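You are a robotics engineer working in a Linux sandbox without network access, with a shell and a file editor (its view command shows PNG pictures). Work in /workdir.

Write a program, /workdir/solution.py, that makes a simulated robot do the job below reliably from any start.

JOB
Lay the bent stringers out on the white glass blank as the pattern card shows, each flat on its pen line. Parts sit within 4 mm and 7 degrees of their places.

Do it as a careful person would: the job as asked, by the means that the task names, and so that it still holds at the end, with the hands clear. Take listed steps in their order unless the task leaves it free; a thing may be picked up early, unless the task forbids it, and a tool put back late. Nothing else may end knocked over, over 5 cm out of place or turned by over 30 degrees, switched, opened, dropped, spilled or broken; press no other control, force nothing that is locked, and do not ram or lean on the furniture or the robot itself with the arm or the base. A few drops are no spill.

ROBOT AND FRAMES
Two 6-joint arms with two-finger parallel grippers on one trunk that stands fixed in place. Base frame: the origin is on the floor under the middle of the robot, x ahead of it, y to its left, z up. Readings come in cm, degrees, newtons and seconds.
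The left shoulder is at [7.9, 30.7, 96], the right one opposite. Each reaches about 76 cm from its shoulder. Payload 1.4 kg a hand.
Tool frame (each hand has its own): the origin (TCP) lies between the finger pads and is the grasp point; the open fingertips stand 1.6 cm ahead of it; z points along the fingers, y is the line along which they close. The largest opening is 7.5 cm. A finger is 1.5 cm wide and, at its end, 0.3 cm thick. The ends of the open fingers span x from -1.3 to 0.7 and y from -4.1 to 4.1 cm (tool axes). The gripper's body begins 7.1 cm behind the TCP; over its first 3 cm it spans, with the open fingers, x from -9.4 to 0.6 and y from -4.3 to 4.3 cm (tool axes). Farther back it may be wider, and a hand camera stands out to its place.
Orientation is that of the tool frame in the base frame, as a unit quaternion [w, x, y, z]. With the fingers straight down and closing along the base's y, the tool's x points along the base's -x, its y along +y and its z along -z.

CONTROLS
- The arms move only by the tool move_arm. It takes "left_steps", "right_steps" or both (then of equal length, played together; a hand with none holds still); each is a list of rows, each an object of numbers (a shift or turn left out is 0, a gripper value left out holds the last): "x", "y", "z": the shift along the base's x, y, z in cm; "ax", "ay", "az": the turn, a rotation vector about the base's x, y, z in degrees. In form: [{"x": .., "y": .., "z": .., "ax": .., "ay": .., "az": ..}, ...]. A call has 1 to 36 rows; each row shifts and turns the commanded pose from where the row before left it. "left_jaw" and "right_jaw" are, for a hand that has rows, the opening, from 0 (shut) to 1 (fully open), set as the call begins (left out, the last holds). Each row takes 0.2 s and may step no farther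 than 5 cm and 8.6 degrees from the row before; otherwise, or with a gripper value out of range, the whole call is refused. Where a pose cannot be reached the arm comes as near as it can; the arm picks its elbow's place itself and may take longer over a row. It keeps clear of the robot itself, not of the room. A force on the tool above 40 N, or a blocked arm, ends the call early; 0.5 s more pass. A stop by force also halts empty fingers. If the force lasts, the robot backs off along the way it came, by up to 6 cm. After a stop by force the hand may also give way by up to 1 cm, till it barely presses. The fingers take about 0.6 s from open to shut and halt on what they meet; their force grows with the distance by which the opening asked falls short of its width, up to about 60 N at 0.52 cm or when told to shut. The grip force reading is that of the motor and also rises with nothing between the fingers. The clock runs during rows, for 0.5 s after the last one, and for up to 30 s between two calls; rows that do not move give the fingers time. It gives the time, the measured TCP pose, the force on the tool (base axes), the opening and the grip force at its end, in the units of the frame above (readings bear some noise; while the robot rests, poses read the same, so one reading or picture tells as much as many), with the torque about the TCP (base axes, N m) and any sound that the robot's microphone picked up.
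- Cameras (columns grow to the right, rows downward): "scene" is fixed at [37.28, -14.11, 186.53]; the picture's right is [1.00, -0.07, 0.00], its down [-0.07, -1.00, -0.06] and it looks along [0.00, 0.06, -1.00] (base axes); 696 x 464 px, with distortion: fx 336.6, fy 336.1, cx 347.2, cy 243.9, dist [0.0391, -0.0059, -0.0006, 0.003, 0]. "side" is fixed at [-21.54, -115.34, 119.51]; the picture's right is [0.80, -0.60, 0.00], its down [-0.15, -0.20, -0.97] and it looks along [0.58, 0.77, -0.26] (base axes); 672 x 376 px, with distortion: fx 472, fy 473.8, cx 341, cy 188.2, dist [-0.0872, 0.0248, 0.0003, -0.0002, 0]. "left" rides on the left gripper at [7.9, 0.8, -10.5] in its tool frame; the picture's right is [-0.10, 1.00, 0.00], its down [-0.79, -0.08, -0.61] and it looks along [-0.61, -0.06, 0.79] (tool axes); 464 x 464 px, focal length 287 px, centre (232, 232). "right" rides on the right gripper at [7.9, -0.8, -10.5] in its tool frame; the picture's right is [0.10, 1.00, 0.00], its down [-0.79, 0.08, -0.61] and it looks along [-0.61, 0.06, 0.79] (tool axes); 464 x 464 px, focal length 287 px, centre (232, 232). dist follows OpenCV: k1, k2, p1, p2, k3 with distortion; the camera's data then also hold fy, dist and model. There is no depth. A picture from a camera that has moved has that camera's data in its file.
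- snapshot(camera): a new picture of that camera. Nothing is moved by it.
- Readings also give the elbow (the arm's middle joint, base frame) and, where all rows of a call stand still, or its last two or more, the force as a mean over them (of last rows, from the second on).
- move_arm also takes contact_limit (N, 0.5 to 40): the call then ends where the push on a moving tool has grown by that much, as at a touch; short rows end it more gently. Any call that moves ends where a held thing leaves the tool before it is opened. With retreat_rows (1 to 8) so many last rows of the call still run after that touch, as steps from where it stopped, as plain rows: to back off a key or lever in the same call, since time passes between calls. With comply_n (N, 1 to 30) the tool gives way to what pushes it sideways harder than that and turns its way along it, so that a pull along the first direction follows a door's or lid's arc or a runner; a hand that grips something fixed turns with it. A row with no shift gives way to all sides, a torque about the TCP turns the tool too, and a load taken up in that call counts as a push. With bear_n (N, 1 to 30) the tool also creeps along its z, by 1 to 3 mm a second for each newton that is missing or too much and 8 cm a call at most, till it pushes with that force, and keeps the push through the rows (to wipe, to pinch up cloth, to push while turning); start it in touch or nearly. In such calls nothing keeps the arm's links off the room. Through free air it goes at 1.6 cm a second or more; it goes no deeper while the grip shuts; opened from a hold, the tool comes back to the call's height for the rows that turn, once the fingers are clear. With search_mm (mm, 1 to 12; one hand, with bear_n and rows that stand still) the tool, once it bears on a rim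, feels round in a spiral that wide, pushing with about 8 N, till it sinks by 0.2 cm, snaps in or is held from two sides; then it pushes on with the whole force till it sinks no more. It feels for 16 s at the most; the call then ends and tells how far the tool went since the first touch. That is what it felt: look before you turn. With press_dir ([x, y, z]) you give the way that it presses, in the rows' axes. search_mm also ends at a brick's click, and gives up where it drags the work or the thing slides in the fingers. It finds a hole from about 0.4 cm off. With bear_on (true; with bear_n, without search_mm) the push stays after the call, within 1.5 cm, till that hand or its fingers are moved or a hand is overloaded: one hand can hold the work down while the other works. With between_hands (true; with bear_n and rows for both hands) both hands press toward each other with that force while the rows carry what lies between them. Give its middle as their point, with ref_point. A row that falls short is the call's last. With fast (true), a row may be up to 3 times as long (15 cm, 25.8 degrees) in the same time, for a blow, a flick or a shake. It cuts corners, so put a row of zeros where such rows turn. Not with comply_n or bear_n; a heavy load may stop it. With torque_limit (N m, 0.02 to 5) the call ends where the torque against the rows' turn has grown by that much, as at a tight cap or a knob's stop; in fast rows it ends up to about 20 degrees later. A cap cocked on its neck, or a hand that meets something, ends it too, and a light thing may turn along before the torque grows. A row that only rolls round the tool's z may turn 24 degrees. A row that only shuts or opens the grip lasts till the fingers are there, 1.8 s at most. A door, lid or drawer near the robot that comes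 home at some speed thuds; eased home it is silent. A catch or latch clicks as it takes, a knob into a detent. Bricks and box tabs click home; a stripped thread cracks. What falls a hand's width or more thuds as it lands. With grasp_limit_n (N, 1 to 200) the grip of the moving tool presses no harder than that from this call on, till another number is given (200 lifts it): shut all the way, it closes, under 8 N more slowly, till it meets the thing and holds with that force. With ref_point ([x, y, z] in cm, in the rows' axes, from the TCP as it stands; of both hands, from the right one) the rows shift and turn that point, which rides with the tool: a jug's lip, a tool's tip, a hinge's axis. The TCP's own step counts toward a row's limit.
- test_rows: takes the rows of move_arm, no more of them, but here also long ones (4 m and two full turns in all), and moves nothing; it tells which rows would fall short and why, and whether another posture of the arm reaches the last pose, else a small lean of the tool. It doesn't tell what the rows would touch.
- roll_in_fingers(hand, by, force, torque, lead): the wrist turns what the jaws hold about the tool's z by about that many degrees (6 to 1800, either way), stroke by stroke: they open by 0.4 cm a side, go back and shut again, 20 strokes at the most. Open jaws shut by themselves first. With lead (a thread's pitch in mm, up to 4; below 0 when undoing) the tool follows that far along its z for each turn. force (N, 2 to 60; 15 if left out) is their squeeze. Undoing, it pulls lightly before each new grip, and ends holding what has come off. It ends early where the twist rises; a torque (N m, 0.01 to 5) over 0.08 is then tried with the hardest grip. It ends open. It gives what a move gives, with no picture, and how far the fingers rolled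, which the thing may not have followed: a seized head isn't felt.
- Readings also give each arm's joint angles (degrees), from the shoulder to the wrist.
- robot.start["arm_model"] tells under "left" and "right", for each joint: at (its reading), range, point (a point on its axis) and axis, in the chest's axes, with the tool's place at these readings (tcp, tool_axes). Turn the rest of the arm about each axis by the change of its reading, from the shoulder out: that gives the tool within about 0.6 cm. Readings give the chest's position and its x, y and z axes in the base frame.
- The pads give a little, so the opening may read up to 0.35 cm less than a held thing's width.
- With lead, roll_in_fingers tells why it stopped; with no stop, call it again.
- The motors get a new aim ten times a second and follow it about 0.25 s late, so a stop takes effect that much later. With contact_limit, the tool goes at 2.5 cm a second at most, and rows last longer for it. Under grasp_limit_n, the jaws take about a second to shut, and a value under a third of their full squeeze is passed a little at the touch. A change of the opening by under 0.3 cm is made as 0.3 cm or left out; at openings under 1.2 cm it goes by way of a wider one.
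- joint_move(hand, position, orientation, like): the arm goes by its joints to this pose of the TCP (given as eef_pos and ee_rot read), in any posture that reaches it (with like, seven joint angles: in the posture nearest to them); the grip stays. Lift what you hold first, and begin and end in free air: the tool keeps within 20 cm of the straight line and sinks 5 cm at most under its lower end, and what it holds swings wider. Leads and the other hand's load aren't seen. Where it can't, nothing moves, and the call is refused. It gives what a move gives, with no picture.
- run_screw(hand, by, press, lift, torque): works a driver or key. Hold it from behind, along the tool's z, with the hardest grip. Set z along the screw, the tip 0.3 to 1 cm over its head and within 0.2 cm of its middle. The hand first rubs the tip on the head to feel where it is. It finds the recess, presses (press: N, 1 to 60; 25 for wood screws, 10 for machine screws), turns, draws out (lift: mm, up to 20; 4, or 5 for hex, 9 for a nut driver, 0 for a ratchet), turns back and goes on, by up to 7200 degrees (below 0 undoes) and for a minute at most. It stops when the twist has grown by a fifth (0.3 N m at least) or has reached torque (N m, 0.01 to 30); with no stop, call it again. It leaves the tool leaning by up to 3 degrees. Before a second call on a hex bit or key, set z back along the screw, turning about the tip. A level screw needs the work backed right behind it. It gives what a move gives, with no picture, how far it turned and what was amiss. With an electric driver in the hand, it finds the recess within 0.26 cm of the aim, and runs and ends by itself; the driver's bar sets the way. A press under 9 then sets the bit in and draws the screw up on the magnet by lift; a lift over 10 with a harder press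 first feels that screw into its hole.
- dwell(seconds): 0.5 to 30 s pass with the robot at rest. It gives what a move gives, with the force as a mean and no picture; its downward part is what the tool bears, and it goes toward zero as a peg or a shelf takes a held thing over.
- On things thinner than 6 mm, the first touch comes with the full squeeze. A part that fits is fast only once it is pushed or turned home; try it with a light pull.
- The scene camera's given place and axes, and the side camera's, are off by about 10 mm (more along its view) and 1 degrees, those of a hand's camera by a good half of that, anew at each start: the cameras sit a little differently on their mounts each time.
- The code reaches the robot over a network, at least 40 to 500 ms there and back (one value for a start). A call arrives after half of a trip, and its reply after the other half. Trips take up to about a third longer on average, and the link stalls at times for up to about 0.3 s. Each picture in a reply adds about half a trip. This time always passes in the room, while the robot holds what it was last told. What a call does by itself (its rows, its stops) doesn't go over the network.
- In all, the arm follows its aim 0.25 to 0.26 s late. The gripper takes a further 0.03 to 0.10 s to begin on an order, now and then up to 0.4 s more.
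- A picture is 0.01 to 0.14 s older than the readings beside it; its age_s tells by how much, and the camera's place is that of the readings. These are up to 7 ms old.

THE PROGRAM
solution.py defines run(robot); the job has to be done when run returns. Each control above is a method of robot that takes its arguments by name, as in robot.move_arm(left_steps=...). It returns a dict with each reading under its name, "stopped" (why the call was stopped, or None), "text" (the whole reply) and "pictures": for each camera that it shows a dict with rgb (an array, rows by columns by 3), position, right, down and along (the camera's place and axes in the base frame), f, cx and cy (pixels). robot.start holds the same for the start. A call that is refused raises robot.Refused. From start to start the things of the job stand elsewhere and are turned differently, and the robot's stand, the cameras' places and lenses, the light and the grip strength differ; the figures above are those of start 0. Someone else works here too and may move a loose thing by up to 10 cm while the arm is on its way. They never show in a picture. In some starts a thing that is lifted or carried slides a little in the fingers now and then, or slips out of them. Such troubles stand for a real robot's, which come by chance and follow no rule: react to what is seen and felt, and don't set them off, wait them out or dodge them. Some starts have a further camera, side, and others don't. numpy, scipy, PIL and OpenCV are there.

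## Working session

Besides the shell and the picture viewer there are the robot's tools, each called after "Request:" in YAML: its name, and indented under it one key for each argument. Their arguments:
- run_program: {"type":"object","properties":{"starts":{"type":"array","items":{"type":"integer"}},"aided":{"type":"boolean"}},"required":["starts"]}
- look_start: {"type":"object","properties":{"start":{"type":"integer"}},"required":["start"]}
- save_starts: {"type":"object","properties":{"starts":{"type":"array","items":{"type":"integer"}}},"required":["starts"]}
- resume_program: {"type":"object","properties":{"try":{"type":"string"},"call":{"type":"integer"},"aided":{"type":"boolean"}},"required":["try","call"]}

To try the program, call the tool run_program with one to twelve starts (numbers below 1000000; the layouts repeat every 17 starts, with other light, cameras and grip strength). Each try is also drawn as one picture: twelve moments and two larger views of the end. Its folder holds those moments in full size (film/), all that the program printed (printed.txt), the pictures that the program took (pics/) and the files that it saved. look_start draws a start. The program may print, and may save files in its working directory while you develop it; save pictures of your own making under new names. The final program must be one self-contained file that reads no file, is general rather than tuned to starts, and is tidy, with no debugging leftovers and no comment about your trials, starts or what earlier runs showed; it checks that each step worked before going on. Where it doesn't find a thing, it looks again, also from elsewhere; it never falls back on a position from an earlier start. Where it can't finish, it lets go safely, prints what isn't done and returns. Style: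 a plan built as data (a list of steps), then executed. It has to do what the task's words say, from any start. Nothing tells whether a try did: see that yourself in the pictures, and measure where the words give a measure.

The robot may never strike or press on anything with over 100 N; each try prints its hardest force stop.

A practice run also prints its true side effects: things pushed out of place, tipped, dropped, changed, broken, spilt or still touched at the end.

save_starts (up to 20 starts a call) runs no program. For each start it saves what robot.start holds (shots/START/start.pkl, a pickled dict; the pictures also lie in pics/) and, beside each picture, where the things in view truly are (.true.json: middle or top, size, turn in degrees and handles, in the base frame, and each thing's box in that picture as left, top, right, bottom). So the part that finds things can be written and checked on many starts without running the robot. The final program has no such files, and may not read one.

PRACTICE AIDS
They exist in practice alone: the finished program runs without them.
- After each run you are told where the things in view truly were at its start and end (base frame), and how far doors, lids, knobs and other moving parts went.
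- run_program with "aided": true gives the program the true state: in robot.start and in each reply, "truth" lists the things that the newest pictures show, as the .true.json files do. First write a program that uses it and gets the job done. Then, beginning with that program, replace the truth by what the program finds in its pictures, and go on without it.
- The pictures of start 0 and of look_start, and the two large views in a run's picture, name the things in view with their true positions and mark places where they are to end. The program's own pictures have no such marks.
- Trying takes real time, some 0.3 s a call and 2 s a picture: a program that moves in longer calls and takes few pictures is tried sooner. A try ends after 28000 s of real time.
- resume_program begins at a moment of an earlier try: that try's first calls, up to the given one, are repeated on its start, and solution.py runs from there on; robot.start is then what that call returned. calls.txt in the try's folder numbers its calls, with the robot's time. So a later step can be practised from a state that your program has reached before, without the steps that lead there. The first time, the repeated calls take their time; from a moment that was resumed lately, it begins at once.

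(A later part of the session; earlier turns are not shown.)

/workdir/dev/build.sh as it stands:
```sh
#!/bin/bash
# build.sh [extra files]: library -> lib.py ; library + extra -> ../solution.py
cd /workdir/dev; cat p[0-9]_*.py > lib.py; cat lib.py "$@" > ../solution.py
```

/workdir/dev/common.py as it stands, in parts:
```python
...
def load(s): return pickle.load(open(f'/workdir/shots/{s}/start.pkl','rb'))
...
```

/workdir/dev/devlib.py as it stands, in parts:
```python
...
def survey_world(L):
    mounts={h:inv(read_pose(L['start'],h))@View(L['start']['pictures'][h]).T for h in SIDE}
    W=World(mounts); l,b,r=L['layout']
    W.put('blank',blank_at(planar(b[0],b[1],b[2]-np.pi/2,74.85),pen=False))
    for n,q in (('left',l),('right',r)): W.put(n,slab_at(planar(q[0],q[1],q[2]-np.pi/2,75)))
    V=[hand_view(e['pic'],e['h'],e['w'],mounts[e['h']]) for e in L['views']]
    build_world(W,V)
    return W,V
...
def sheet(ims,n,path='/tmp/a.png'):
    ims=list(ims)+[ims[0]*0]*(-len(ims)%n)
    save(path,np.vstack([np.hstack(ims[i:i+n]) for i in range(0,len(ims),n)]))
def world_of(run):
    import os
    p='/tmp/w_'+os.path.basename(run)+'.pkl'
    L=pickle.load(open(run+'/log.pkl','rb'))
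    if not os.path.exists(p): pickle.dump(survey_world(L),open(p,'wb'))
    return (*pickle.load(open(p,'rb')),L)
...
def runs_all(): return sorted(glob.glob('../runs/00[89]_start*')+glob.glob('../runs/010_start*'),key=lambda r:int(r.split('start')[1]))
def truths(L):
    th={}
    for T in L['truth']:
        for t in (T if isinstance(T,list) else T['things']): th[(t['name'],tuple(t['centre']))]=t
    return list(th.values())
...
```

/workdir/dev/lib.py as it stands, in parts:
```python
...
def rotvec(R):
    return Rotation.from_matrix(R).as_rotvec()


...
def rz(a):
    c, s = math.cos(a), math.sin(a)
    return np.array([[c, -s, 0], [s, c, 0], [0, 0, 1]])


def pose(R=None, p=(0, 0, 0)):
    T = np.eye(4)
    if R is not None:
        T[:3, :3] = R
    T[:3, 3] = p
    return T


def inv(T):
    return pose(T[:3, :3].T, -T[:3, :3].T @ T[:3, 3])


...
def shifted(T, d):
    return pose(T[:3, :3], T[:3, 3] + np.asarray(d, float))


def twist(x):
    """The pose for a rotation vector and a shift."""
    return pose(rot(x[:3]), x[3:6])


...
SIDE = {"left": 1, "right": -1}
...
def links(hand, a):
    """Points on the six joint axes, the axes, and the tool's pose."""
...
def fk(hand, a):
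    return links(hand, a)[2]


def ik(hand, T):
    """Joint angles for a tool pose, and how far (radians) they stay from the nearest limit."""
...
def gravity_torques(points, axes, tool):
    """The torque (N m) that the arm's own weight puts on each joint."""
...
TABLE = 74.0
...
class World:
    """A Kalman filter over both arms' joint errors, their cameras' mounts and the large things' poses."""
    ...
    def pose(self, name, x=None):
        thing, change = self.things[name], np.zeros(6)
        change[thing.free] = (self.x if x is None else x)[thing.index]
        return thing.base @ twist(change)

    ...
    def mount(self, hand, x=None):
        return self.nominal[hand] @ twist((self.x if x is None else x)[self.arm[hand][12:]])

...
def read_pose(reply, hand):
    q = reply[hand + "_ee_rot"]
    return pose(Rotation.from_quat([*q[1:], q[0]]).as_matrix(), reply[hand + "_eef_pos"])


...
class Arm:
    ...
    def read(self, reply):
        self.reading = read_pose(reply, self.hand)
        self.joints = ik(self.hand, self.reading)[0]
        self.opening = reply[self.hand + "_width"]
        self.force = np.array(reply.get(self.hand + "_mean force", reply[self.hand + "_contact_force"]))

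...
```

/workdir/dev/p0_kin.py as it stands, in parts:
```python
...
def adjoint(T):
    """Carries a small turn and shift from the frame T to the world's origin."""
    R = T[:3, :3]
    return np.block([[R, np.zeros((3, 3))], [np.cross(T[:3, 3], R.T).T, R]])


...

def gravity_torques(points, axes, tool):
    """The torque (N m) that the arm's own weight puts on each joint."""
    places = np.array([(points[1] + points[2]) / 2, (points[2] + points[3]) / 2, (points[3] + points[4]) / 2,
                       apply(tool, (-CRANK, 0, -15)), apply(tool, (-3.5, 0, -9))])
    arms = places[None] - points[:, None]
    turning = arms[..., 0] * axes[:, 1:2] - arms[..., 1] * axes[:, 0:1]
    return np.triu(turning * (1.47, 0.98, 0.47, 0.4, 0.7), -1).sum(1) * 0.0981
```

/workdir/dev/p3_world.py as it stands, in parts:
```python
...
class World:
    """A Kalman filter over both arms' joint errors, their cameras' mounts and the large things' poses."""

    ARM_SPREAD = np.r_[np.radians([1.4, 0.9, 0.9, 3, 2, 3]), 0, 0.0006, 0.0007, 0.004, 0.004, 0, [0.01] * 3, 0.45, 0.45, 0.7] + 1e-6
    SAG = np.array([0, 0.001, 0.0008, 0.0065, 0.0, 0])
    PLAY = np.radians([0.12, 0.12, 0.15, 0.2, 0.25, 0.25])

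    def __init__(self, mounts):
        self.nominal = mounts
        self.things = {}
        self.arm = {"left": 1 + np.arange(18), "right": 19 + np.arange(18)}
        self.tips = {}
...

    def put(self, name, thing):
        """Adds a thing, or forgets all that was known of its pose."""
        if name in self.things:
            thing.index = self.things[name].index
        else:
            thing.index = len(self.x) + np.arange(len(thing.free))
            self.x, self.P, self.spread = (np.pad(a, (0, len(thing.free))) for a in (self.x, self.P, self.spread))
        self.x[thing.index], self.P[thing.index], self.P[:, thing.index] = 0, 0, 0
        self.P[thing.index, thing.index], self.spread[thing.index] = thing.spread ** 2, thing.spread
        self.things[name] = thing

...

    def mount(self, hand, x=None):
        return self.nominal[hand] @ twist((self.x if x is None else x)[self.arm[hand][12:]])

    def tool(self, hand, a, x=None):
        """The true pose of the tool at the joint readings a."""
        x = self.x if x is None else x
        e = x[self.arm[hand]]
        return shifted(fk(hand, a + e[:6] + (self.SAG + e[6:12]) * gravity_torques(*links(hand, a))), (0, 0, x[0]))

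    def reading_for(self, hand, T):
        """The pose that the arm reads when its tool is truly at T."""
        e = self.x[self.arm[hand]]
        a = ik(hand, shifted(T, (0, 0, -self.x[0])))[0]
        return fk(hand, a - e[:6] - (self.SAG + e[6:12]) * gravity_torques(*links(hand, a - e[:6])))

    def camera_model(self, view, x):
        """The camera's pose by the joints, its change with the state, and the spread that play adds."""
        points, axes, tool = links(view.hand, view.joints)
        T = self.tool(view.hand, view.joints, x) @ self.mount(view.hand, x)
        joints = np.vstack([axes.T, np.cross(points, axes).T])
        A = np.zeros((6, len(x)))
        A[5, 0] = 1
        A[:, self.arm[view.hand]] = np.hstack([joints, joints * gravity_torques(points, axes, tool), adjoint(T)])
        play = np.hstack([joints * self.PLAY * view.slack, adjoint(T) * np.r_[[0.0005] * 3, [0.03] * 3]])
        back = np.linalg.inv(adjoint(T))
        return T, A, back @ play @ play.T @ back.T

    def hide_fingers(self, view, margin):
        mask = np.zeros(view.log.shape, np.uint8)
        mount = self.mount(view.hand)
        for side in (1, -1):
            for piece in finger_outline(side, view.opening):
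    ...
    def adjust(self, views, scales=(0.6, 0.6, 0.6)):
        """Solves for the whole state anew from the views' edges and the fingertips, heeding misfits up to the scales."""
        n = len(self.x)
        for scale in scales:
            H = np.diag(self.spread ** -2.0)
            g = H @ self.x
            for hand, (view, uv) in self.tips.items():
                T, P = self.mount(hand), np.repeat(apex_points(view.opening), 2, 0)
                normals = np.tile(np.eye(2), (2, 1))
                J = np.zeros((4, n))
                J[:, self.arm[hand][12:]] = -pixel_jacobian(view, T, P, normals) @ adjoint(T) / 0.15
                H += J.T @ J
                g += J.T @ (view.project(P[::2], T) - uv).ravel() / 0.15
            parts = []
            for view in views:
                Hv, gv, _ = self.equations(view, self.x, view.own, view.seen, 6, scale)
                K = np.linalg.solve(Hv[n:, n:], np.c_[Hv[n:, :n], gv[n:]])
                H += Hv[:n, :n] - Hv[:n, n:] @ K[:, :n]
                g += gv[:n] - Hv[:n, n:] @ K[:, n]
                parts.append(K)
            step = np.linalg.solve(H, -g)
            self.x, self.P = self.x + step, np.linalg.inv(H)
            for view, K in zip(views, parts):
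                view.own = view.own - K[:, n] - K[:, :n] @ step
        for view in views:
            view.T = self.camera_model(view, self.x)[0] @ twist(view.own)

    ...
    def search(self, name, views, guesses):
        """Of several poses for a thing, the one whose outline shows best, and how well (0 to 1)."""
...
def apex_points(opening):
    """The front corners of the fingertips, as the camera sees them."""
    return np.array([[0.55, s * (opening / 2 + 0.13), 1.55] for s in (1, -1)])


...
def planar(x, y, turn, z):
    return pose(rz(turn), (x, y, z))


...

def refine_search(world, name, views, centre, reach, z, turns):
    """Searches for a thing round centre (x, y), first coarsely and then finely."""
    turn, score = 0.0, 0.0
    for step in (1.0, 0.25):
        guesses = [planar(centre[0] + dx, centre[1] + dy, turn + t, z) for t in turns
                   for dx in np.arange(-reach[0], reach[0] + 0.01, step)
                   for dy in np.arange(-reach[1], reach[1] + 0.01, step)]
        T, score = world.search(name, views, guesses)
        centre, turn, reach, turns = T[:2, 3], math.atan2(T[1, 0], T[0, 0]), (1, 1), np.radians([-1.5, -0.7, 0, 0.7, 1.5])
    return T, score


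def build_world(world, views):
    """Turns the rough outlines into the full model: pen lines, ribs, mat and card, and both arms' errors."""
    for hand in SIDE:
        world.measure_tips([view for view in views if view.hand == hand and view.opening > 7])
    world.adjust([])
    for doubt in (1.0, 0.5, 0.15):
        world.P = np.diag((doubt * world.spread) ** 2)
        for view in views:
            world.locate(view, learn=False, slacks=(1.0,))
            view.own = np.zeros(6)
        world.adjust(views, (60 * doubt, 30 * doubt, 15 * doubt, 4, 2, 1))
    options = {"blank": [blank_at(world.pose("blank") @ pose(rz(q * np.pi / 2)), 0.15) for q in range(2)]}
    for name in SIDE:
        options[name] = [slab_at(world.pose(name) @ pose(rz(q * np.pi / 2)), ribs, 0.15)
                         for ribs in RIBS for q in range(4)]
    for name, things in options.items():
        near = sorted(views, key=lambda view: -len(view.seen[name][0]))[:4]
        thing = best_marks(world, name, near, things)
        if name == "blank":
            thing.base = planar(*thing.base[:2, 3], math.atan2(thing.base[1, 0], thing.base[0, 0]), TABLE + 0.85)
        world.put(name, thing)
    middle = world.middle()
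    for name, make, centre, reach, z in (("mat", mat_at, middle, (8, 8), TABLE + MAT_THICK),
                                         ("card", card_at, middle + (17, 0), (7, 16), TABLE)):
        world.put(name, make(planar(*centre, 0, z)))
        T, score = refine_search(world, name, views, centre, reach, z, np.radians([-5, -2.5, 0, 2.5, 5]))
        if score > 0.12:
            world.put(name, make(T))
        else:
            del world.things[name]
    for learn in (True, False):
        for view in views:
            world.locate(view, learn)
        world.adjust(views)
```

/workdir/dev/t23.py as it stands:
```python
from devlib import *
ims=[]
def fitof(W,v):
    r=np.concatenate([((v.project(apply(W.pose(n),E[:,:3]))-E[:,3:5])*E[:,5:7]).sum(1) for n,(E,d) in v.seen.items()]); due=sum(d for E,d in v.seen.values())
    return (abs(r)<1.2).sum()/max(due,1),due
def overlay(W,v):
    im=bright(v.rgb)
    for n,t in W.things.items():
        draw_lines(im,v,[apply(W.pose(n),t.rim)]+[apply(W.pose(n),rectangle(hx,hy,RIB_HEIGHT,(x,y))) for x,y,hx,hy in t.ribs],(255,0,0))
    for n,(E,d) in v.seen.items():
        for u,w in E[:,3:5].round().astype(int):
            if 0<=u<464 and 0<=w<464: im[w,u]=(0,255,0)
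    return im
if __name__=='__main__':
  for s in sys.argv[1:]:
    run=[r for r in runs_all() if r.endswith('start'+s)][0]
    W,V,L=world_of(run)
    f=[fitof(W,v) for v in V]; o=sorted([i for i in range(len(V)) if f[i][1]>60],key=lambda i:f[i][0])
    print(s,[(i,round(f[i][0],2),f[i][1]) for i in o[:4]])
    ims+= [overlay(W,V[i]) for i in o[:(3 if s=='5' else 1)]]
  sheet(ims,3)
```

View /tmp/a.png

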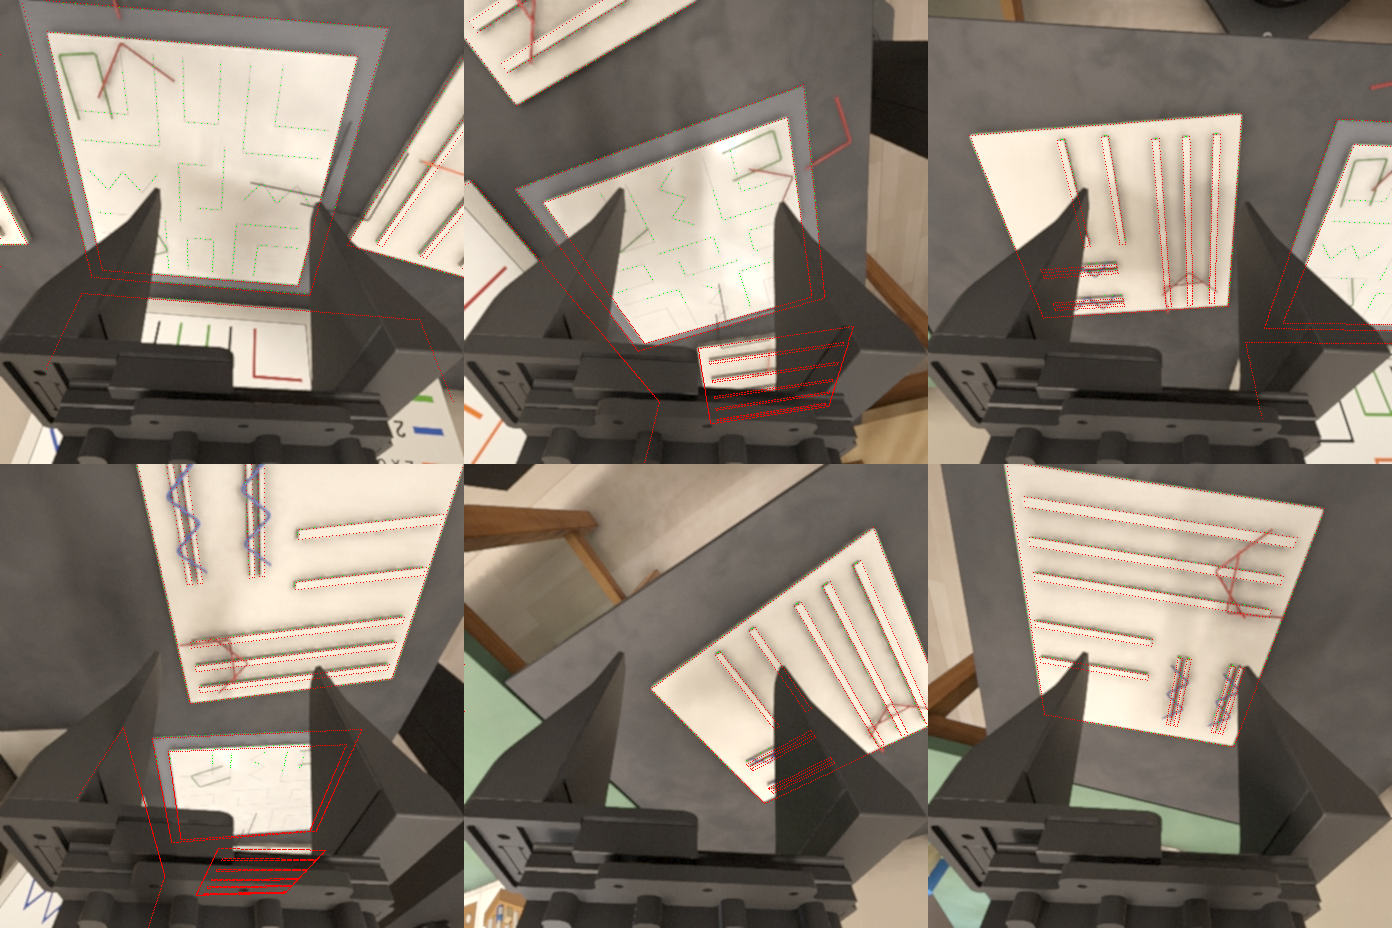

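```bash
cd /workdir/dev && export OMP_NUM_THREADS=1 OPENBLAS_NUM_THREADS=1 && cat > t26.py <<'E'
from devlib import *
from scipy.optimize import least_squares
data=[]
for run in runs_all():
    W,V,L=world_of(run); T=truths(L)
    P=[];Q=[]
    for n,key in (('blank','blank'),('left','slab'),('right','slab')):
        p=W.pose(n)[:3,3]; x=min([x for x in T if key in x['name']],key=lambda x:np.linalg.norm(p-x['centre'])); P.append([*p[:2],0]); Q.append([*x['centre'][:2],0])
    P=np.array(P);Q=np.array(Q); a=math.atan2(*(Q[1]-Q[2])[1::-1])-math.atan2(*(P[1]-P[2])[1::-1]); G=pose(rz(a),Q.mean(0)-rz(a)@P.mean(0))
    for h in SIDE:
        vs=[v for v in V if v.hand==h and sum(len(E) for E,d in v.seen.values())>130]
        tools=[G@v.T@inv(W.mount(h)) for v in vs]; J=[v.joints for v in vs]
        data.append((run,h,J,tools))
        E=np.array([np.r_[np.degrees(rotvec(t[:3,:3]@fk(h,j)[:3,:3].T)),t[:3,3]-fk(h,j)[:3,3]] for j,t in zip(J,tools)])
        if len(data)<13: print(run[8:],h[0],len(vs),'mean',E.mean(0),'std',E.std(0))
pickle.dump(data,open('/tmp/arm.pkl','wb'))
def fit(use):
    out=[];X=[]
    for run,h,J,tools in data:
        tq=[gravity_torques(*links(h,j)) for j in J]
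        sp=np.r_[[.03]*6,[0,.002,.002,.01,.01,0],[.05]*3,[1]*3,[.02]*3,[1]*3]*np.repeat(use,6)+1e-7
        def r(x):
            x=x*sp; o=[]
            for j,t,q in zip(J,tools,tq):
                M=twist(x[18:24])@fk(h,j+x[:6]+x[6:12]*q)@twist(x[12:18]); C=pose(None,(0,0,5))
                o.append(np.r_[np.degrees(rotvec(t[:3,:3]@M[:3,:3].T))/.2,((t@C)[:3,3]-(M@C)[:3,3])/.1])
            return np.r_[np.ravel(o),x/sp]
        s=least_squares(r,np.zeros(24)); o=s.fun[:-24].reshape(-1,6); out.append(np.r_[np.sqrt((o**2).mean(0))*np.repeat([.2,.1],3),2*s.cost]); X.append(s.x*sp)
    print(use,np.mean(out,0)); return np.array(X)
for use in ([1,0,0,0],[1,1,0,0],[0,1,1,0],[1,1,1,0],[1,1,0,1],[1,1,1,1]):
    X=fit(use); print('   std',np.degrees(X[:,:6].std(0)),'sag',X[:,7:11].mean(0)*1000,X[:,7:11].std(0)*1000,'tool',np.degrees(X[:,12:15].std(0)),X[:,15:18].std(0),'base',np.degrees(X[:,18:21].std(0)),X[:,21:].std(0))
E
python t26.py
```

```text
009_start0 l 13 mean [ 0.04 -2.34 -0.45 -0.18 -0.46  0.33] std [0.58 0.18 0.29 0.22 0.2  0.13]
009_start0 r 12 mean [-2.86  1.46  2.73  0.08  0.2   0.28] std [0.7  1.2  0.28 0.17 0.25 0.18]
009_start1 l 12 mean [ 1.39  0.83  0.44 -0.03  0.13  0.17] std [0.48 0.47 0.18 0.09 0.28 0.12]
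009_start1 r 10 mean [ 1.09 -4.43  2.95 -0.05  0.69  0.37] std [1.25 0.59 0.24 0.39 0.51 0.23]
009_start2 l 13 mean [-2.54 -0.71 -2.11 -0.13 -0.1   0.09] std [0.43 1.01 0.36 0.19 0.16 0.13]
009_start2 r 13 mean [ 0.05 -3.37  3.81 -0.09  0.29  0.33] std [1.   0.32 0.2  0.23 0.43 0.14]
009_start3 l 12 mean [-0.36  0.49  0.73 -0.01  0.12  0.06] std [0.35 0.43 0.19 0.09 0.16 0.11]
009_start3 r 13 mean [ 1.79  2.39 -1.35  0.09  0.07  0.13] std [1.03 0.92 0.15 0.16 0.52 0.14]
009_start4 l 13 mean [-0.43  3.12 -3.24  0.32  0.46  0.06] std [1.65 0.77 0.24 0.29 0.62 0.21]
009_start4 r 12 mean [ 0.68  3.56 -4.14  0.15 -0.23  0.05] std [1.83 0.84 0.11 0.28 0.8  0.15]
009_start5 l 12 mean [ 0.33  2.13  5.27  0.06  0.47 -0.06] std [0.71 0.53 0.21 0.24 0.36 0.13]
009_start5 r 12 mean [-0.89  6.24 -2.3  -0.06 -0.53  0.14] std [2.23 0.82 0.23 0.41 0.85 0.24]
[1, 0, 0, 0] [  0.2    0.3    0.15   0.21   0.28   0.16 293.8 ]
   std [0.86 1.93 2.67 3.09 1.39 1.97] sag [ 0.  0.  0. -0.] [0. 0. 0. 0.] tool [0. 0. 0.] [0. 0. 0.] base [0. 0. 0.] [0. 0. 0.]
[1, 1, 0, 0] [  0.19   0.25   0.15   0.18   0.28   0.1  246.6 ]
   std [0.86 2.88 2.39 3.18 1.4  1.97] sag [ 0.96 -0.12  8.09 -0.08] [ 1.42  1.86  8.3  10.38] tool [0. 0. 0.] [0. 0. 0.] base [0. 0. 0.] [0. 0. 0.]
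[0, 1, 1, 0] [  0.72   0.73   0.18   0.3    0.31   0.18 764.43]
   std [0. 0. 0. 0. 0. 0.] sag [ 0.56 -0.22  6.96  2.14] [ 1.57  3.15 14.22 24.18] tool [0.94 0.67 2.22] [0.36 0.26 0.8 ] base [0. 0. 0.] [0. 0. 0.]
[1, 1, 1, 0] [  0.17   0.2    0.15   0.16   0.26   0.09 209.22]
   std [0.8  2.37 2.13 3.09 1.41 0.54] sag [0.81 0.01 6.37 5.23] [1.14 1.55 8.87 7.44] tool [0.13 0.17 1.46] [0.13 0.13 0.3 ] base [0. 0. 0.] [0. 0. 0.]
[1, 1, 0, 1] [ 0.12  0.12  0.15  0.07  0.09  0.04 45.61]
   std [0.6  0.27 0.69 2.75 1.51 2.18] sag [ 0.91  0.47  9.52 -2.05] [0.33 0.39 6.76 6.4 ] tool [0. 0. 0.] [0. 0. 0.] base [0.19 0.16 0.43] [0.86 0.48 0.38]
[1, 1, 1, 1] [ 0.08  0.09  0.15  0.05  0.05  0.04 28.73]
   std [0.62 0.26 0.64 2.65 1.53 0.6 ] sag [0.96 0.25 6.49 3.73] [0.3  0.38 6.68 2.96] tool [0.08 0.07 1.59] [0.05 0.13 0.17] base [0.17 0.16 0.43] [0.85 0.42 0.36]
```

```bash
cd /workdir/dev && export OMP_NUM_THREADS=1 OPENBLAS_NUM_THREADS=1 && cat > t27.py <<'E'
from devlib import *
from scipy.optimize import least_squares
data=pickle.load(open('/tmp/arm.pkl','rb'))
SAG=np.array([0,.001,.0005,.007,.004,0])
starts={r:pickle.load(open(r+'/log.pkl','rb'))['start'] for r in runs_all()}
def model(h,j,x,q): 
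    return shifted(fk(h,j+x[:6]+(SAG+x[6:12])*q)@twist(x[12:18]),x[18:21])
def fit(sp,show=True):
    out=[];X=[]
    for run,h,J,tools in data:
        tq=[gravity_torques(*links(h,j)) for j in J]
        def r(x):
            x=x*sp; o=[]
            for j,t,q in zip(J,tools,tq):
                M=model(h,j,x,q); C=pose(None,(0,0,5))
                o.append(np.r_[np.degrees(rotvec(t[:3,:3]@M[:3,:3].T))/.12,((t@C)[:3,3]-(M@C)[:3,3])/.06])
            return np.r_[np.ravel(o),x/sp]
        s=least_squares(r,np.zeros(21)); o=s.fun[:-21].reshape(-1,6); out.append(np.r_[np.sqrt((o**2).mean(0))*np.repeat([.12,.06],3),2*s.cost]); X.append(s.x*sp)
    X=np.array(X); print(np.mean(out,0)); print('  mean',np.degrees(X[:,:6].mean(0)),X[:,7:11].mean(0)*1000,np.degrees(X[:,12:15].mean(0)),X[:,15:].mean(0)); print('  std ',np.degrees(X[:,:6].std(0)),X[:,7:11].std(0)*1000,np.degrees(X[:,12:15].std(0)),X[:,15:].std(0)); return X
base=np.r_[np.radians([1,.7,.7,3,2,3]),0,.0005,.0007,.005,.005,0]
for tool in ([0]*6,[0,0,0,.3,.3,.3],[0.01,0.01,0,.3,.3,.3]):
    X=fit(np.r_[base,tool,2,2,2]+1e-7)
    if tool[3] and not tool[0]: Y=X
print('corr tool shift vs offsets\n',np.corrcoef(Y[:,15:18].T,Y[:,:6].T)[:3,3:], np.polyfit(Y[:,5],Y[:,16],1))
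def err(jf): return np.array([model(h,jf(run,h),x,gravity_torques(*links(h,jf(run,h))))[:3,3]-fk(h,jf(run,h))[:3,3] for (run,h,_,_),x in zip(data,Y)])
e=err(lambda run,h: ik(h,read_pose(starts[run],h))[0]); print('start pose',e.mean(0),e.std(0))
mir=lambda a,h: a*(1 if h=='left' else np.array([-1,1,1,1,-1,-1]))
s=least_squares(lambda a:(lambda e:(e-e.mean(0)).ravel())(err(lambda run,h:mir(a,h))),np.array([0,.3,0,-.3,0,0.]))
e=err(lambda run,h:mir(s.x,h)); print('best',np.degrees(s.x),fk('left',s.x)[:3,3],e.mean(0),e.std(0))
E
python t27.py
```

```text
[  0.15   0.15   0.15   0.07   0.1    0.05 133.01]
  mean [ 0.07 -0.88  0.44 -0.03 -0.22 -0.15] [ 0.1   0.15  3.37 -1.98] [-0.  0. -0.] [0.   0.   0.   0.27 0.   0.2 ]
  std  [0.45 0.3  0.74 2.95 1.4  2.2 ] [0.4  0.17 5.41 4.37] [0. 0. 0.] [0.   0.   0.   1.02 0.22 0.43]
[  0.16   0.15   0.15   0.06   0.06   0.05 103.81]
  mean [ 0.08 -0.77  0.34  0.05 -0.22 -0.16] [0.02 0.01 1.95 0.03] [0. 0. 0.] [ 0.11  0.01 -0.19  0.3  -0.01 -0.  ]
  std  [0.43 0.29 0.67 2.88 1.4  2.2 ] [0.39 0.16 5.24 3.07] [0. 0. 0.] [0.05 0.04 0.13 1.01 0.21 0.45]
[ 0.12  0.12  0.15  0.05  0.06  0.05 87.68]
  mean [ 0.07 -0.88  0.4  -0.06 -0.2  -0.16] [0.09 0.06 1.12 2.44] [0.   0.17 0.  ] [ 0.1   0.01 -0.22  0.28 -0.01 -0.04]
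  std  [0.44 0.3  0.68 2.88 1.41 2.19] [0.37 0.15 5.4  2.25] [0.09 0.07 0.  ] [0.05 0.04 0.11 1.01 0.21 0.44]
corr tool shift vs offsets
 [[-0.01 -0.02  0.19 -0.18  0.05  0.04]
 [ 0.04 -0.25 -0.08  0.08 -0.21 -0.08]
 [-0.09  0.17  0.22 -0.28  0.13  0.17]] [-0.08  0.01]
start pose [-0.    0.01  0.2 ] [0.17 0.48 0.1 ]
best [ -2.41  28.23   3.59 -33.34  -4.95  -3.33] [40.63 27.36 87.34] [-0.05  0.01  0.19] [0.06 0.06 0.06]
```

```bash
cd /workdir/dev && export OMP_NUM_THREADS=1 OPENBLAS_NUM_THREADS=1 && python - <<'E'
s=open('p3_world.py').read()
s=s.replace("s * (opening / 2 + 0.13), 1.55]","s * (opening / 2 + 0.19), 1.55]")
open('p3_world.py','w').write(s)
E
cat > t28.py <<'E'
from devlib import *
from scipy.optimize import least_squares
from multiprocessing import Pool
data=pickle.load(open('/tmp/arm.pkl','rb'))
REF=np.radians([-2.41,28.23,3.59,-33.34,-4.95,-3.33]); mir=lambda a,h: a*(1 if h=='left' else np.array([-1,1,1,1,-1,-1]))
prev={}
for run in runs_all():
    W,V,L=world_of(run)
    for a,b in zip(V,V[1:]): prev[run,tuple(b.joints)]=np.sign(b.joints-a.joints)*(a.hand==b.hand)*(abs(b.joints-a.joints)>.01)
def one(args):
    (run,h,J,tools),sp=args; ref=mir(REF,h); q0=gravity_torques(*links(h,ref)); p0=fk(h,ref)[:3,3]
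    F=[np.array([np.ones(6),(q:=gravity_torques(*links(h,j)))-q0,j-ref,prev.get((run,tuple(j)),np.zeros(6)),np.tanh(q/.05)-np.tanh(q0/.05)]) for j in J]
    def r(x):
        x=x*sp; o=[]; X=x[:30].reshape(5,6); s=p0-fk(h,ref+X[0])[:3,3]+x[30:33]
        for j,t,f in zip(J,tools,F):
            M=shifted(fk(h,j+(X*f).sum(0))@twist(np.r_[x[33:36],x[36:39]+(.11,0,-.2)]),s); C=pose(None,(0,0,5))
            o.append(np.r_[np.degrees(rotvec(t[:3,:3]@M[:3,:3].T))/.1,((t@C)[:3,3]-(M@C)[:3,3])/.05])
        return np.r_[np.ravel(o),x/sp]
    s=least_squares(r,np.zeros(39)); o=s.fun[:-39].reshape(-1,6)
    return np.r_[np.sqrt((o**2).mean(0))*np.repeat([.1,.05],3),2*s.cost,2*s.cost+np.linalg.slogdet(s.jac.T@s.jac)[1]],s.x*sp
if __name__=='__main__':
  for name,use in (('sag',[1,1,0,0,0]),('gain',[1,1,1,0,0]),('dir',[1,1,0,1,0]),('sign',[1,1,0,0,1]),('all',[1,1,1,1,1])):
    sp=np.array([np.radians([.6,.6,.8,3,2,3]),[0,.001,.001,.008,.008,0],[.01]*6,[.003]*6,[0,0,0,.003,.003,0]])*np.c_[use]
    sp=np.r_[sp.ravel(),[.1]*3,[.002]*3,[.07]*3]+1e-8
    with Pool(2) as p: R=p.map(one,[(d,sp) for d in data])
    X=np.array([x for _,x in R]); print(name,np.mean([o for o,_ in R],0))
    for k,sc in enumerate((57.3,1000,100,57.3,57.3)):
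        if use[k] and name in('all','dir'): print('    ',k,X[:,6*k:6*k+6].mean(0)*sc,X[:,6*k:6*k+6].std(0)*sc)
    print('     rest',X[:,30:].mean(0)*np.repeat([1,57,1],3),X[:,30:].std(0)*np.repeat([1,57,1],3))
E
python t28.py
```

```text
sag [  0.12   0.11   0.15   0.05   0.06   0.05 125.34 191.58]
     rest [ 0.05  0.   -0.02  0.    0.15 -0.   -0.01  0.01 -0.01] [0.05 0.07 0.05 0.08 0.06 0.01 0.04 0.03 0.02]
gain [  0.12   0.11   0.12   0.05   0.05   0.05 107.07 188.7 ]
     rest [ 0.05 -0.   -0.01 -0.    0.13 -0.   -0.01  0.   -0.  ] [0.05 0.07 0.04 0.08 0.06 0.01 0.04 0.03 0.02]
dir [  0.11   0.1    0.11   0.04   0.05   0.04  93.68 180.77]
     0 [ 0.1  -0.41  0.36  0.21 -0.2  -0.18] [0.45 0.24 0.65 2.94 1.4  2.19]
     1 [ 0.    1.47 -0.01  7.07  4.54  0.  ] [0.   0.49 0.32 7.68 5.39 0.  ]
     3 [-0.04 -0.03  0.01 -0.04 -0.11 -0.07] [0.03 0.03 0.04 0.04 0.07 0.03]
     rest [ 0.05  0.   -0.01 -0.    0.14 -0.   -0.02  0.   -0.01] [0.05 0.07 0.05 0.07 0.07 0.01 0.04 0.03 0.02]
sign [  0.12   0.11   0.15   0.05   0.05   0.05 118.16 188.73]
     rest [ 0.06  0.   -0.01 -0.01  0.18 -0.    0.    0.01 -0.01] [0.05 0.07 0.05 0.08 0.06 0.01 0.04 0.03 0.02]
all [  0.11   0.09   0.1    0.04   0.04   0.04  79.4  184.51]
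     0 [ 0.11 -0.4   0.51  0.05 -0.21 -0.18] [0.47 0.32 0.46 2.62 1.4  2.19]
     1 [-0.    0.45 -0.07  3.1   0.02 -0.  ] [0.   0.4  0.28 3.46 1.4  0.  ]
     2 [ 0.01  0.56 -0.24 -0.25 -0.51 -0.07] [0.18 0.37 0.19 0.52 0.43 0.09]
     3 [-0.03 -0.03  0.01 -0.04 -0.1  -0.04] [0.03 0.03 0.05 0.06 0.07 0.04]
     4 [0.   0.   0.   0.04 0.05 0.  ] [0.   0.   0.   0.09 0.09 0.  ]
     rest [ 0.05 -0.   -0.   -0.01  0.15 -0.   -0.01  0.   -0.  ] [0.05 0.07 0.04 0.07 0.07 0.01 0.04 0.03 0.03]
```

```bash
cd /workdir/dev && export OMP_NUM_THREADS=1 OPENBLAS_NUM_THREADS=1 && python - <<'E'
s=open('p3_world.py').read()
a=s.index("    ARM_SPREAD = "); b=s.index("    def put(self")
s=s[:a]+'''    ARM_SPREAD = np.r_[np.radians([0.55, 0.6, 0.8, 3, 1.6, 2.5]), 0, 0.0006, 0.0005, 0.007, 0.006, 0,
                       [0.01] * 3, 0.45, 0.45, 0.7, [0.12] * 3] + 1e-6
    SAG = np.array([0, 0.0013, 0.0002, 0.0065, 0.0045, 0])
    PLAY = np.radians([0.08, 0.08, 0.1, 0.15, 0.2, 0.2])

    def __init__(self, mounts):
        self.nominal = mounts
        self.things = {}
        self.arm = {"left": np.arange(21), "right": 21 + np.arange(21)}
        self.tips = {}
        self.spread = np.r_[self.ARM_SPREAD, self.ARM_SPREAD]
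        self.x, self.P = np.zeros(42), np.diag(self.spread ** 2)

'''+s[b:]
a=s.index("    def mount(self"); b=s.index("        play = np.hstack")
s=s[:a]+'''    def mount(self, hand, x=None):
        return self.nominal[hand] @ twist((self.x if x is None else x)[self.arm[hand][12:18]])

    def errors(self, hand, a, x=None):
        """By how much the joints truly differ from their readings a, and the shift that the arm's zeroing adds."""
        e = (self.x if x is None else x)[self.arm[hand]]
        shift = fk(hand, ZEROED[hand])[:3, 3] - fk(hand, ZEROED[hand] + e[:6])[:3, 3] + e[18:]
        return e[:6] + (self.SAG + e[6:12]) * added_load(hand, a), shift

    def tool(self, hand, a, x=None):
        """The true pose of the tool at the joint readings a."""
        turns, shift = self.errors(hand, a, x)
        return shifted(fk(hand, a + turns), shift)

    def reading_for(self, hand, T):
        """The pose that the arm reads when its tool is truly at T."""
        turns, shift = self.errors(hand, ik(hand, T)[0])
        a = ik(hand, shifted(T, -shift))[0]
        return fk(hand, a - self.errors(hand, a - turns)[0])

    def camera_model(self, view, x):
        """The camera's pose by the joints, its change with the state, and the spread that play adds."""
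        points, axes, _ = links(view.hand, view.joints)
        T = self.tool(view.hand, view.joints, x) @ self.mount(view.hand, x)
        joints = np.vstack([axes.T, np.cross(points, axes).T])
        points, axes, tool = links(view.hand, ZEROED[view.hand])
        zeroing = np.vstack([np.zeros((3, 6)), np.cross(axes, tool[:3, 3] - points).T])
        A = np.zeros((6, len(x)))
        A[:, self.arm[view.hand]] = np.hstack([joints - zeroing, joints * added_load(view.hand, view.joints),
                                               adjoint(T), np.eye(6)[:, 3:]])
'''+s[b:]
s=s.replace("J[:, self.arm[hand][12:]]","J[:, self.arm[hand][12:18]]")
open('p3_world.py','w').write(s)
s=open('p0_kin.py').read()
s=s.replace('''def gravity_torques(points, axes, tool):
    """The torque (N m) that the arm's own weight puts on each joint."""
''','''def gravity_torques(hand, a):
    """The torque (N m) that the arm's own weight puts on each joint."""
    points, axes, tool = links(hand, a)
''')
s=s.rstrip('\n')+'''


ZEROED = {hand: np.radians([-2.4 * s, 28.2, 3.6, -33.3, -5 * s, -3.3 * s]) for hand, s in SIDE.items()}
ZEROED_LOAD = {hand: gravity_torques(hand, a) for hand, a in ZEROED.items()}


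def added_load(hand, a):
    """The joints' load beyond that of the posture in which the arm reads its tool's place truly."""
    return gravity_torques(hand, a) - ZEROED_LOAD[hand]
'''
open('p0_kin.py','w').write(s)
E
./build.sh; rm /tmp/w_*.pkl; python t18.py
```

```text
009_start0 15s tips=2  blank [-0.1  -0.04] -0.1 z0.05 tilt[ 0.42 -0.06] left [-0.05 -0.02] -0.5 right [-0.21  0.09] -0.6 card [-7.21 -0.22] -0.6 mat True fit 0.70 0.90
009_start1 14s tips=2  blank [-0.02 -0.07] 0.2 z0.05 tilt[0.69 0.07] left [ 0.04 -0.12] -0.6 right [-0.05 -0.02] 0.1 card [-7.11 -0.08] 0.4 mat True fit 0.23 0.92
009_start2 14s tips=2  blank [-0.07 -0.02] 0.1 z0.12 tilt[ 0.95 -0.11] left [-0.05 -0.06] 0.1 right [-0.12  0.01] 0.1 card [-7.09 -0.23] 0.3 mat True fit 0.48 0.94
009_start3 16s tips=2  blank [-0.09 -0.  ] 0.1 z0.06 tilt[0.4  0.01] left [-0.16  0.01] -0.1 right [-0.06 -0.03] 0.3 card [-7.24  0.04] 0.2 mat True fit 0.61 0.84
009_start4 14s tips=2  blank [-0.15 -0.06] 0.4 z0.11 tilt[0.58 0.01] left [-0.13 -0.05] 0.4 right [-0.12 -0.08] 0.3 card [-7.34 -0.14] 0.3 mat True fit 0.74 0.88
009_start5 17s tips=2  blank [-0.07 -0.05] 0.1 z0.06 tilt[0.4  0.08] left [-0.11 -0.04] -0.5 right [-0.01 -0.02] 0.1 card [-7.29 -0.06] 0.4 mat True fit 0.37 0.81
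009_start6 13s tips=2  blank [-0.09  0.02] 0.0 z0.07 tilt[ 0.36 -0.08] left [-0.08  0.03] -0.6 right [-0.11 -0.02] -0.1 card [-7.19  0.54] 0.1 mat True fit 0.17 0.92
009_start7 15s tips=2  blank [-0.13 -0.02] 0.1 z0.06 tilt[0.46 0.01] left [-0.19 -0.04] -0.0 right [-0.09  0.01] 0.5 card [-7.23 -0.12] 0.4 mat True fit 0.63 0.90
008_start8 14s tips=2  blank [-0.09  0.02] 0.3 z0.04 tilt[-0.51 -0.28] left [-0.09  0.02] -0.1 right [-0.16  0.08] -0.3 card [-7.41  0.15] -0.2 mat True fit 0.56 0.90
010_start9 14s tips=2  blank [-0.06 -0.05] -0.2 z0.17 tilt[ 0.25 -0.86] left [-0.11 -0.09] -0.5 right [-0.14 -0.05] -0.5 card [-7.2   0.14] -0.5 mat True fit 0.76 0.89
010_start10 15s tips=2  blank [-0.14 -0.03] -0.5 z0.01 tilt[-0.45 -0.43] left [-0.06 -0.04] 0.4 right [-0.09  0.05] 0.5 card [-7.27  0.04] 0.4 mat True fit 0.67 0.87
010_start11 13s tips=2  blank [-0.06 -0.01] 0.2 z0.09 tilt[ 0.38 -0.04] left [-0.06 -0.06] -0.5 right [-0.1   0.02] 0.2 card [-7.1  -0.08] 0.0 mat True fit 0.78 0.92
010_start12 13s tips=2  blank [-0.09 -0.02] 0.1 z0.04 tilt[ 0.43 -0.03] left [-0.1  -0.07] -0.3 right [-0.05 -0.05] 0.5 card [-7.22  0.04] -0.1 mat True fit 0.77 0.92
008_start13 14s tips=2  blank [-0.02  0.03] -0.0 z0.07 tilt[ 0.29 -0.01] left [0.   0.04] -0.4 right [0.02 0.08] -0.1 card [-7.08  0.24] -0.5 mat True fit 0.72 0.93
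010_start14 16s tips=2  blank [-0.14 -0.06] 0.5 z0.05 tilt[ 0.35 -0.01] left [-0.15 -0.05] 0.4 right [-0.12  0.03] 0.4 card [-7.18 -0.16] -0.6 mat True fit 0.57 0.89
010_start15 14s tips=2  blank [-0.08  0.04] 0.4 z0.09 tilt[ 0.52 -0.04] left [-0.11  0.06] 0.5 right [-0.04  0.12] 0.5 card [-7.29  0.09] -0.1 mat True fit 0.73 0.93
010_start16 24s tips=2  blank [ 3.63 -0.29] -0.1 z0.06 tilt[ 0.36 -0.04] left [-0.12 -0.02] 0.5 right [ 0.02 -0.02] 0.5 card [-7.18  0.14] -0.2 mat True fit 0.31 0.58
```

```bash
cd /workdir/dev && export OMP_NUM_THREADS=1 OPENBLAS_NUM_THREADS=1 && cat > t29.py <<'E'
from t23 import *
import lib
L=pickle.load(open('../runs/010_start16/log.pkl','rb'))
print(L['layout'],[(x['name'],x['centre']) for x in truths(L) if 'slab' in x['name'] or 'blank' in x['name']])
old=World.adjust; ims=[]
def adj(self,views,*a):
    old(self,views,*a); print([self.pose(n)[:3,3] for n in self.things])
    if len(views) and len(ims)<8: ims.extend(cv2.resize(overlay(self,views[i]),None,fx=.75,fy=.75,interpolation=cv2.INTER_AREA) for i in (0,1,15,16))
World.adjust=adj
survey_world(L); sheet(ims,4)
E
python t29.py
```

```text
[(np.float64(41.55012397986713), np.float64(23.85240005626279), np.float64(-0.2181661564992912)), (np.float64(39.65434768718619), np.float64(-8.231237503342475), np.float64(-0.04363323129985824)), (np.float64(42.402963726093596), np.float64(-37.81524327163193), np.float64(-0.08726646259971647))] [('white glass blank', [35.9, -8.6, 74.5]), ('ribbed cooling slab', [37.8, 23.2, 74.8]), ('ribbed cooling slab', [38.8, -38.2, 74.8])]
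[array([39.65, -8.23, 74.85]), array([41.55, 23.85, 75.  ]), array([ 42.4 , -37.82,  75.  ])]
[array([38.69, -8.87, 74.86]), array([37.63, 23.08, 75.  ]), array([ 38.72, -38.22,  75.  ])]
[array([39.77, -8.89, 74.81]), array([37.66, 23.16, 75.  ]), array([ 38.74, -38.17,  75.  ])]
[array([39.78, -8.88, 74.8 ]), array([37.66, 23.16, 75.  ]), array([ 38.74, -38.18,  75.  ])]
[array([39.53, -8.89, 74.86]), array([37.68, 23.18, 75.  ]), array([ 38.81, -38.22,  75.  ]), array([37.41, -7.59, 74.2 ]), array([ 54.11, -12.45,  74.  ])]
[array([39.53, -8.89, 74.86]), array([37.68, 23.18, 75.  ]), array([ 38.82, -38.22,  75.  ]), array([37.44, -7.58, 74.2 ]), array([ 54.12, -12.46,  74.  ])]
```

View /tmp/a.png

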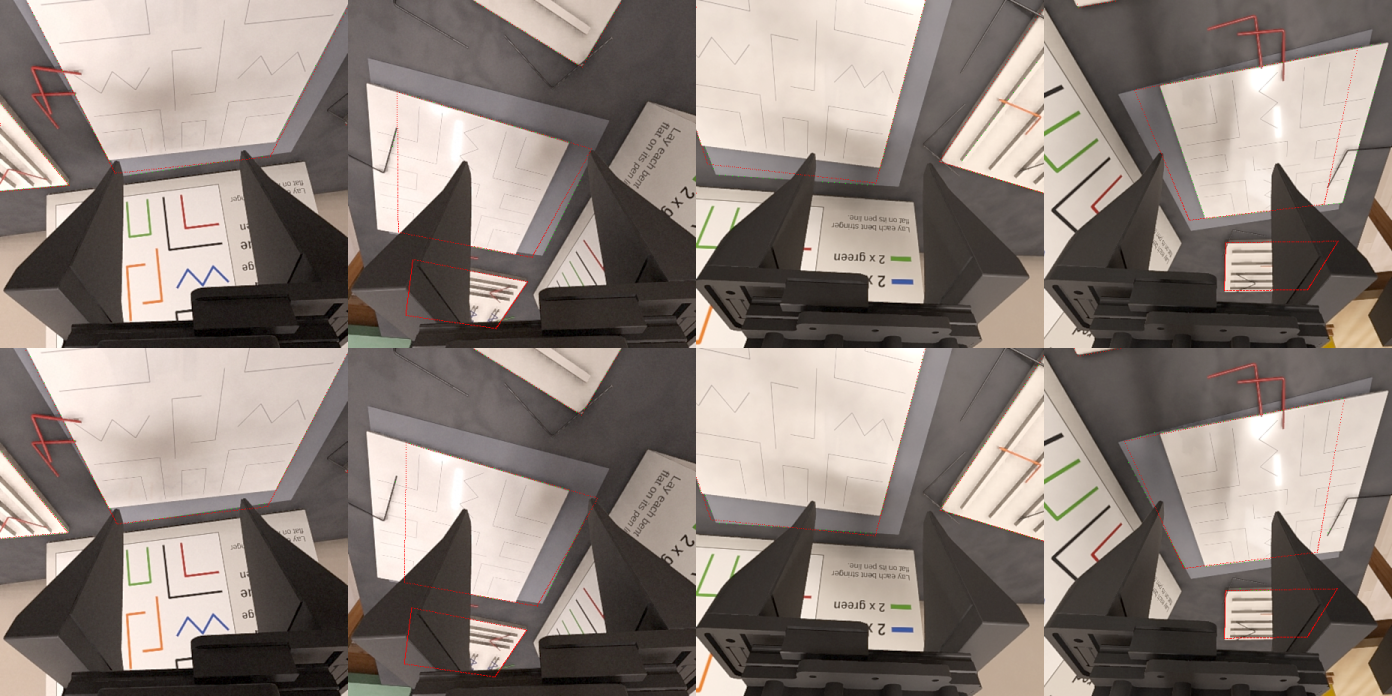

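```bash
cd /workdir/dev && export OMP_NUM_THREADS=1 OPENBLAS_NUM_THREADS=1 && python - <<'E'
s=open('p3_world.py').read()
a=s.index("def refine_search"); b=s.index("def build_world")
s=s[:a]+'''def heading(T):
    return math.atan2(T[1, 0], T[0, 0])


def refine_search(world, name, views, reach, turns=(-5, -2.5, 0, 2.5, 5)):
    """Searches for a thing round its present pose, first coarsely and then finely: (pose, score)."""
    T = world.pose(name)
    for step in (1.0, 0.25):
        guesses = [planar(T[0, 3] + dx, T[1, 3] + dy, heading(T) + math.radians(t), T[2, 3]) for t in turns
                   for dx in np.arange(-reach[0], reach[0] + 0.01, step)
                   for dy in np.arange(-reach[1], reach[1] + 0.01, step)]
        T, score = world.search(name, views, guesses)
        reach, turns = (1, 1), (-1.5, -0.7, 0, 0.7, 1.5)
    return T, score


'''+s[b:]
s=s.replace('''        world.adjust(views, (60 * doubt, 30 * doubt, 15 * doubt, 4, 2, 1))
''','''        world.adjust(views, (60 * doubt, 30 * doubt, 15 * doubt, 4, 2, 1))
        if doubt > 0.2:
            for name, thing in world.things.items():
                thing.base = refine_search(world, name, views, (6, 6))[0]
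                world.put(name, thing)
''')
s=s.replace("planar(*thing.base[:2, 3], math.atan2(thing.base[1, 0], thing.base[0, 0]), TABLE + 0.85)","planar(*thing.base[:2, 3], heading(thing.base), TABLE + 0.85)")
s=s.replace("T, score = refine_search(world, name, views, centre, reach, z, np.radians([-5, -2.5, 0, 2.5, 5]))","T, score = refine_search(world, name, views, reach)")
open('p3_world.py','w').write(s)
E
./build.sh; rm /tmp/w_*.pkl; python t18.py | cut -c1-200; python t23.py 1 5 6 2
```

```text
009_start0 20s tips=2  blank [-0.1  -0.05] -0.1 z0.05 tilt[ 0.41 -0.05] left [-0.05 -0.03] -0.5 right [-0.22  0.08] -0.6 card [-7.21 -0.23] -0.6 mat True fit 0.69 0.89
009_start1 19s tips=2  blank [-0.02 -0.07] 0.2 z0.05 tilt[0.69 0.07] left [ 0.03 -0.12] -0.6 right [-0.06 -0.02] 0.1 card [-7.12 -0.08] 0.4 mat True fit 0.23 0.92
009_start2 19s tips=2  blank [-0.07 -0.02] 0.2 z0.12 tilt[ 0.96 -0.11] left [-0.06 -0.06] 0.1 right [-0.11  0.01] 0.2 card [-7.1  -0.19] 0.3 mat True fit 0.48 0.93
009_start3 20s tips=2  blank [-0.09 -0.  ] 0.1 z0.06 tilt[0.4  0.01] left [-0.16  0.01] -0.1 right [-0.05 -0.03] 0.4 card [-7.24  0.07] 0.2 mat True fit 0.60 0.84
009_start4 19s tips=2  blank [-0.15 -0.06] 0.4 z0.11 tilt[0.58 0.01] left [-0.13 -0.05] 0.4 right [-0.12 -0.07] 0.3 card [-7.34 -0.14] 0.3 mat True fit 0.74 0.88
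009_start5 21s tips=2  blank [-0.07 -0.05] 0.1 z0.06 tilt[0.4  0.08] left [-0.11 -0.05] -0.4 right [-0.01 -0.03] 0.1 card [-7.29 -0.07] 0.4 mat True fit 0.37 0.81
009_start6 17s tips=2  blank [-0.08  0.03] 0.1 z0.07 tilt[ 0.36 -0.08] left [-0.07  0.04] -0.6 right [-0.1  -0.01] -0.1 card [-7.18  0.55] 0.1 mat True fit 0.17 0.92
009_start7 18s tips=2  blank [-0.13 -0.03] 0.1 z0.06 tilt[0.46 0.01] left [-0.19 -0.05] -0.0 right [-0.09  0.01] 0.5 card [-7.23 -0.12] 0.4 mat True fit 0.63 0.90
008_start8 18s tips=2  blank [-0.1   0.02] 0.3 z0.04 tilt[-0.51 -0.28] left [-0.1   0.02] -0.1 right [-0.15  0.07] -0.3 card [-7.41  0.14] -0.2 mat True fit 0.56 0.90
010_start9 17s tips=2  blank [-0.06 -0.05] -0.1 z0.17 tilt[ 0.25 -0.86] left [-0.12 -0.09] -0.5 right [-0.14 -0.04] -0.5 card [-7.2   0.14] -0.4 mat True fit 0.76 0.89
010_start10 17s tips=2  blank [-0.13 -0.03] -0.4 z0.01 tilt[-0.45 -0.43] left [-0.07 -0.03] 0.5 right [-0.08  0.05] 0.5 card [-7.26  0.05] 0.4 mat True fit 0.67 0.87
010_start11 17s tips=2  blank [-0.07 -0.01] 0.2 z0.09 tilt[ 0.38 -0.04] left [-0.06 -0.06] -0.6 right [-0.11  0.02] 0.2 card [-7.05 -0.04] -0.2 mat True fit 0.79 0.92
010_start12 16s tips=2  blank [-0.08 -0.02] 0.1 z0.04 tilt[ 0.43 -0.03] left [-0.1  -0.07] -0.3 right [-0.04 -0.05] 0.5 card [-7.22  0.05] -0.1 mat True fit 0.77 0.92
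008_start13 17s tips=2  blank [-0.03  0.02] -0.0 z0.07 tilt[ 0.29 -0.01] left [-0.    0.03] -0.4 right [0.01 0.07] -0.1 card [-7.09  0.24] -0.5 mat True fit 0.72 0.93
010_start14 19s tips=2  blank [-0.15 -0.06] 0.5 z0.05 tilt[ 0.35 -0.01] left [-0.16 -0.04] 0.4 right [-0.11  0.03] 0.4 card [-7.18 -0.15] -0.5 mat True fit 0.58 0.89
010_start15 16s tips=2  blank [-0.08  0.04] 0.4 z0.09 tilt[ 0.52 -0.04] left [-0.1   0.06] 0.5 right [-0.04  0.13] 0.5 card [-7.29  0.09] -0.1 mat True fit 0.73 0.93
010_start16 17s tips=2  blank [-0.01 -0.08] -0.2 z0.10 tilt[ 0.38 -0.03] left [-0.12 -0.04] 0.4 right [-0.05 -0.01] 0.3 card [-7.24  0.11] -0.3 mat True fit 0.73 0.91
1 [(25, np.float64(0.23), 90), (22, np.float64(0.64), 109), (20, np.float64(0.67), 233), (26, np.float64(0.8), 149)]
5 [(24, np.float64(0.37), 113), (21, np.float64(0.45), 161), (22, np.float64(0.59), 211), (19, np.float64(0.61), 276)]
6 [(9, np.float64(0.17), 87), (10, np.float64(0.63), 180), (7, np.float64(0.74), 218), (22, np.float64(0.81), 213)]
2 [(23, np.float64(0.48), 67), (24, np.float64(0.66), 92), (20, np.float64(0.82), 271), (7, np.float64(0.84), 226)]
```

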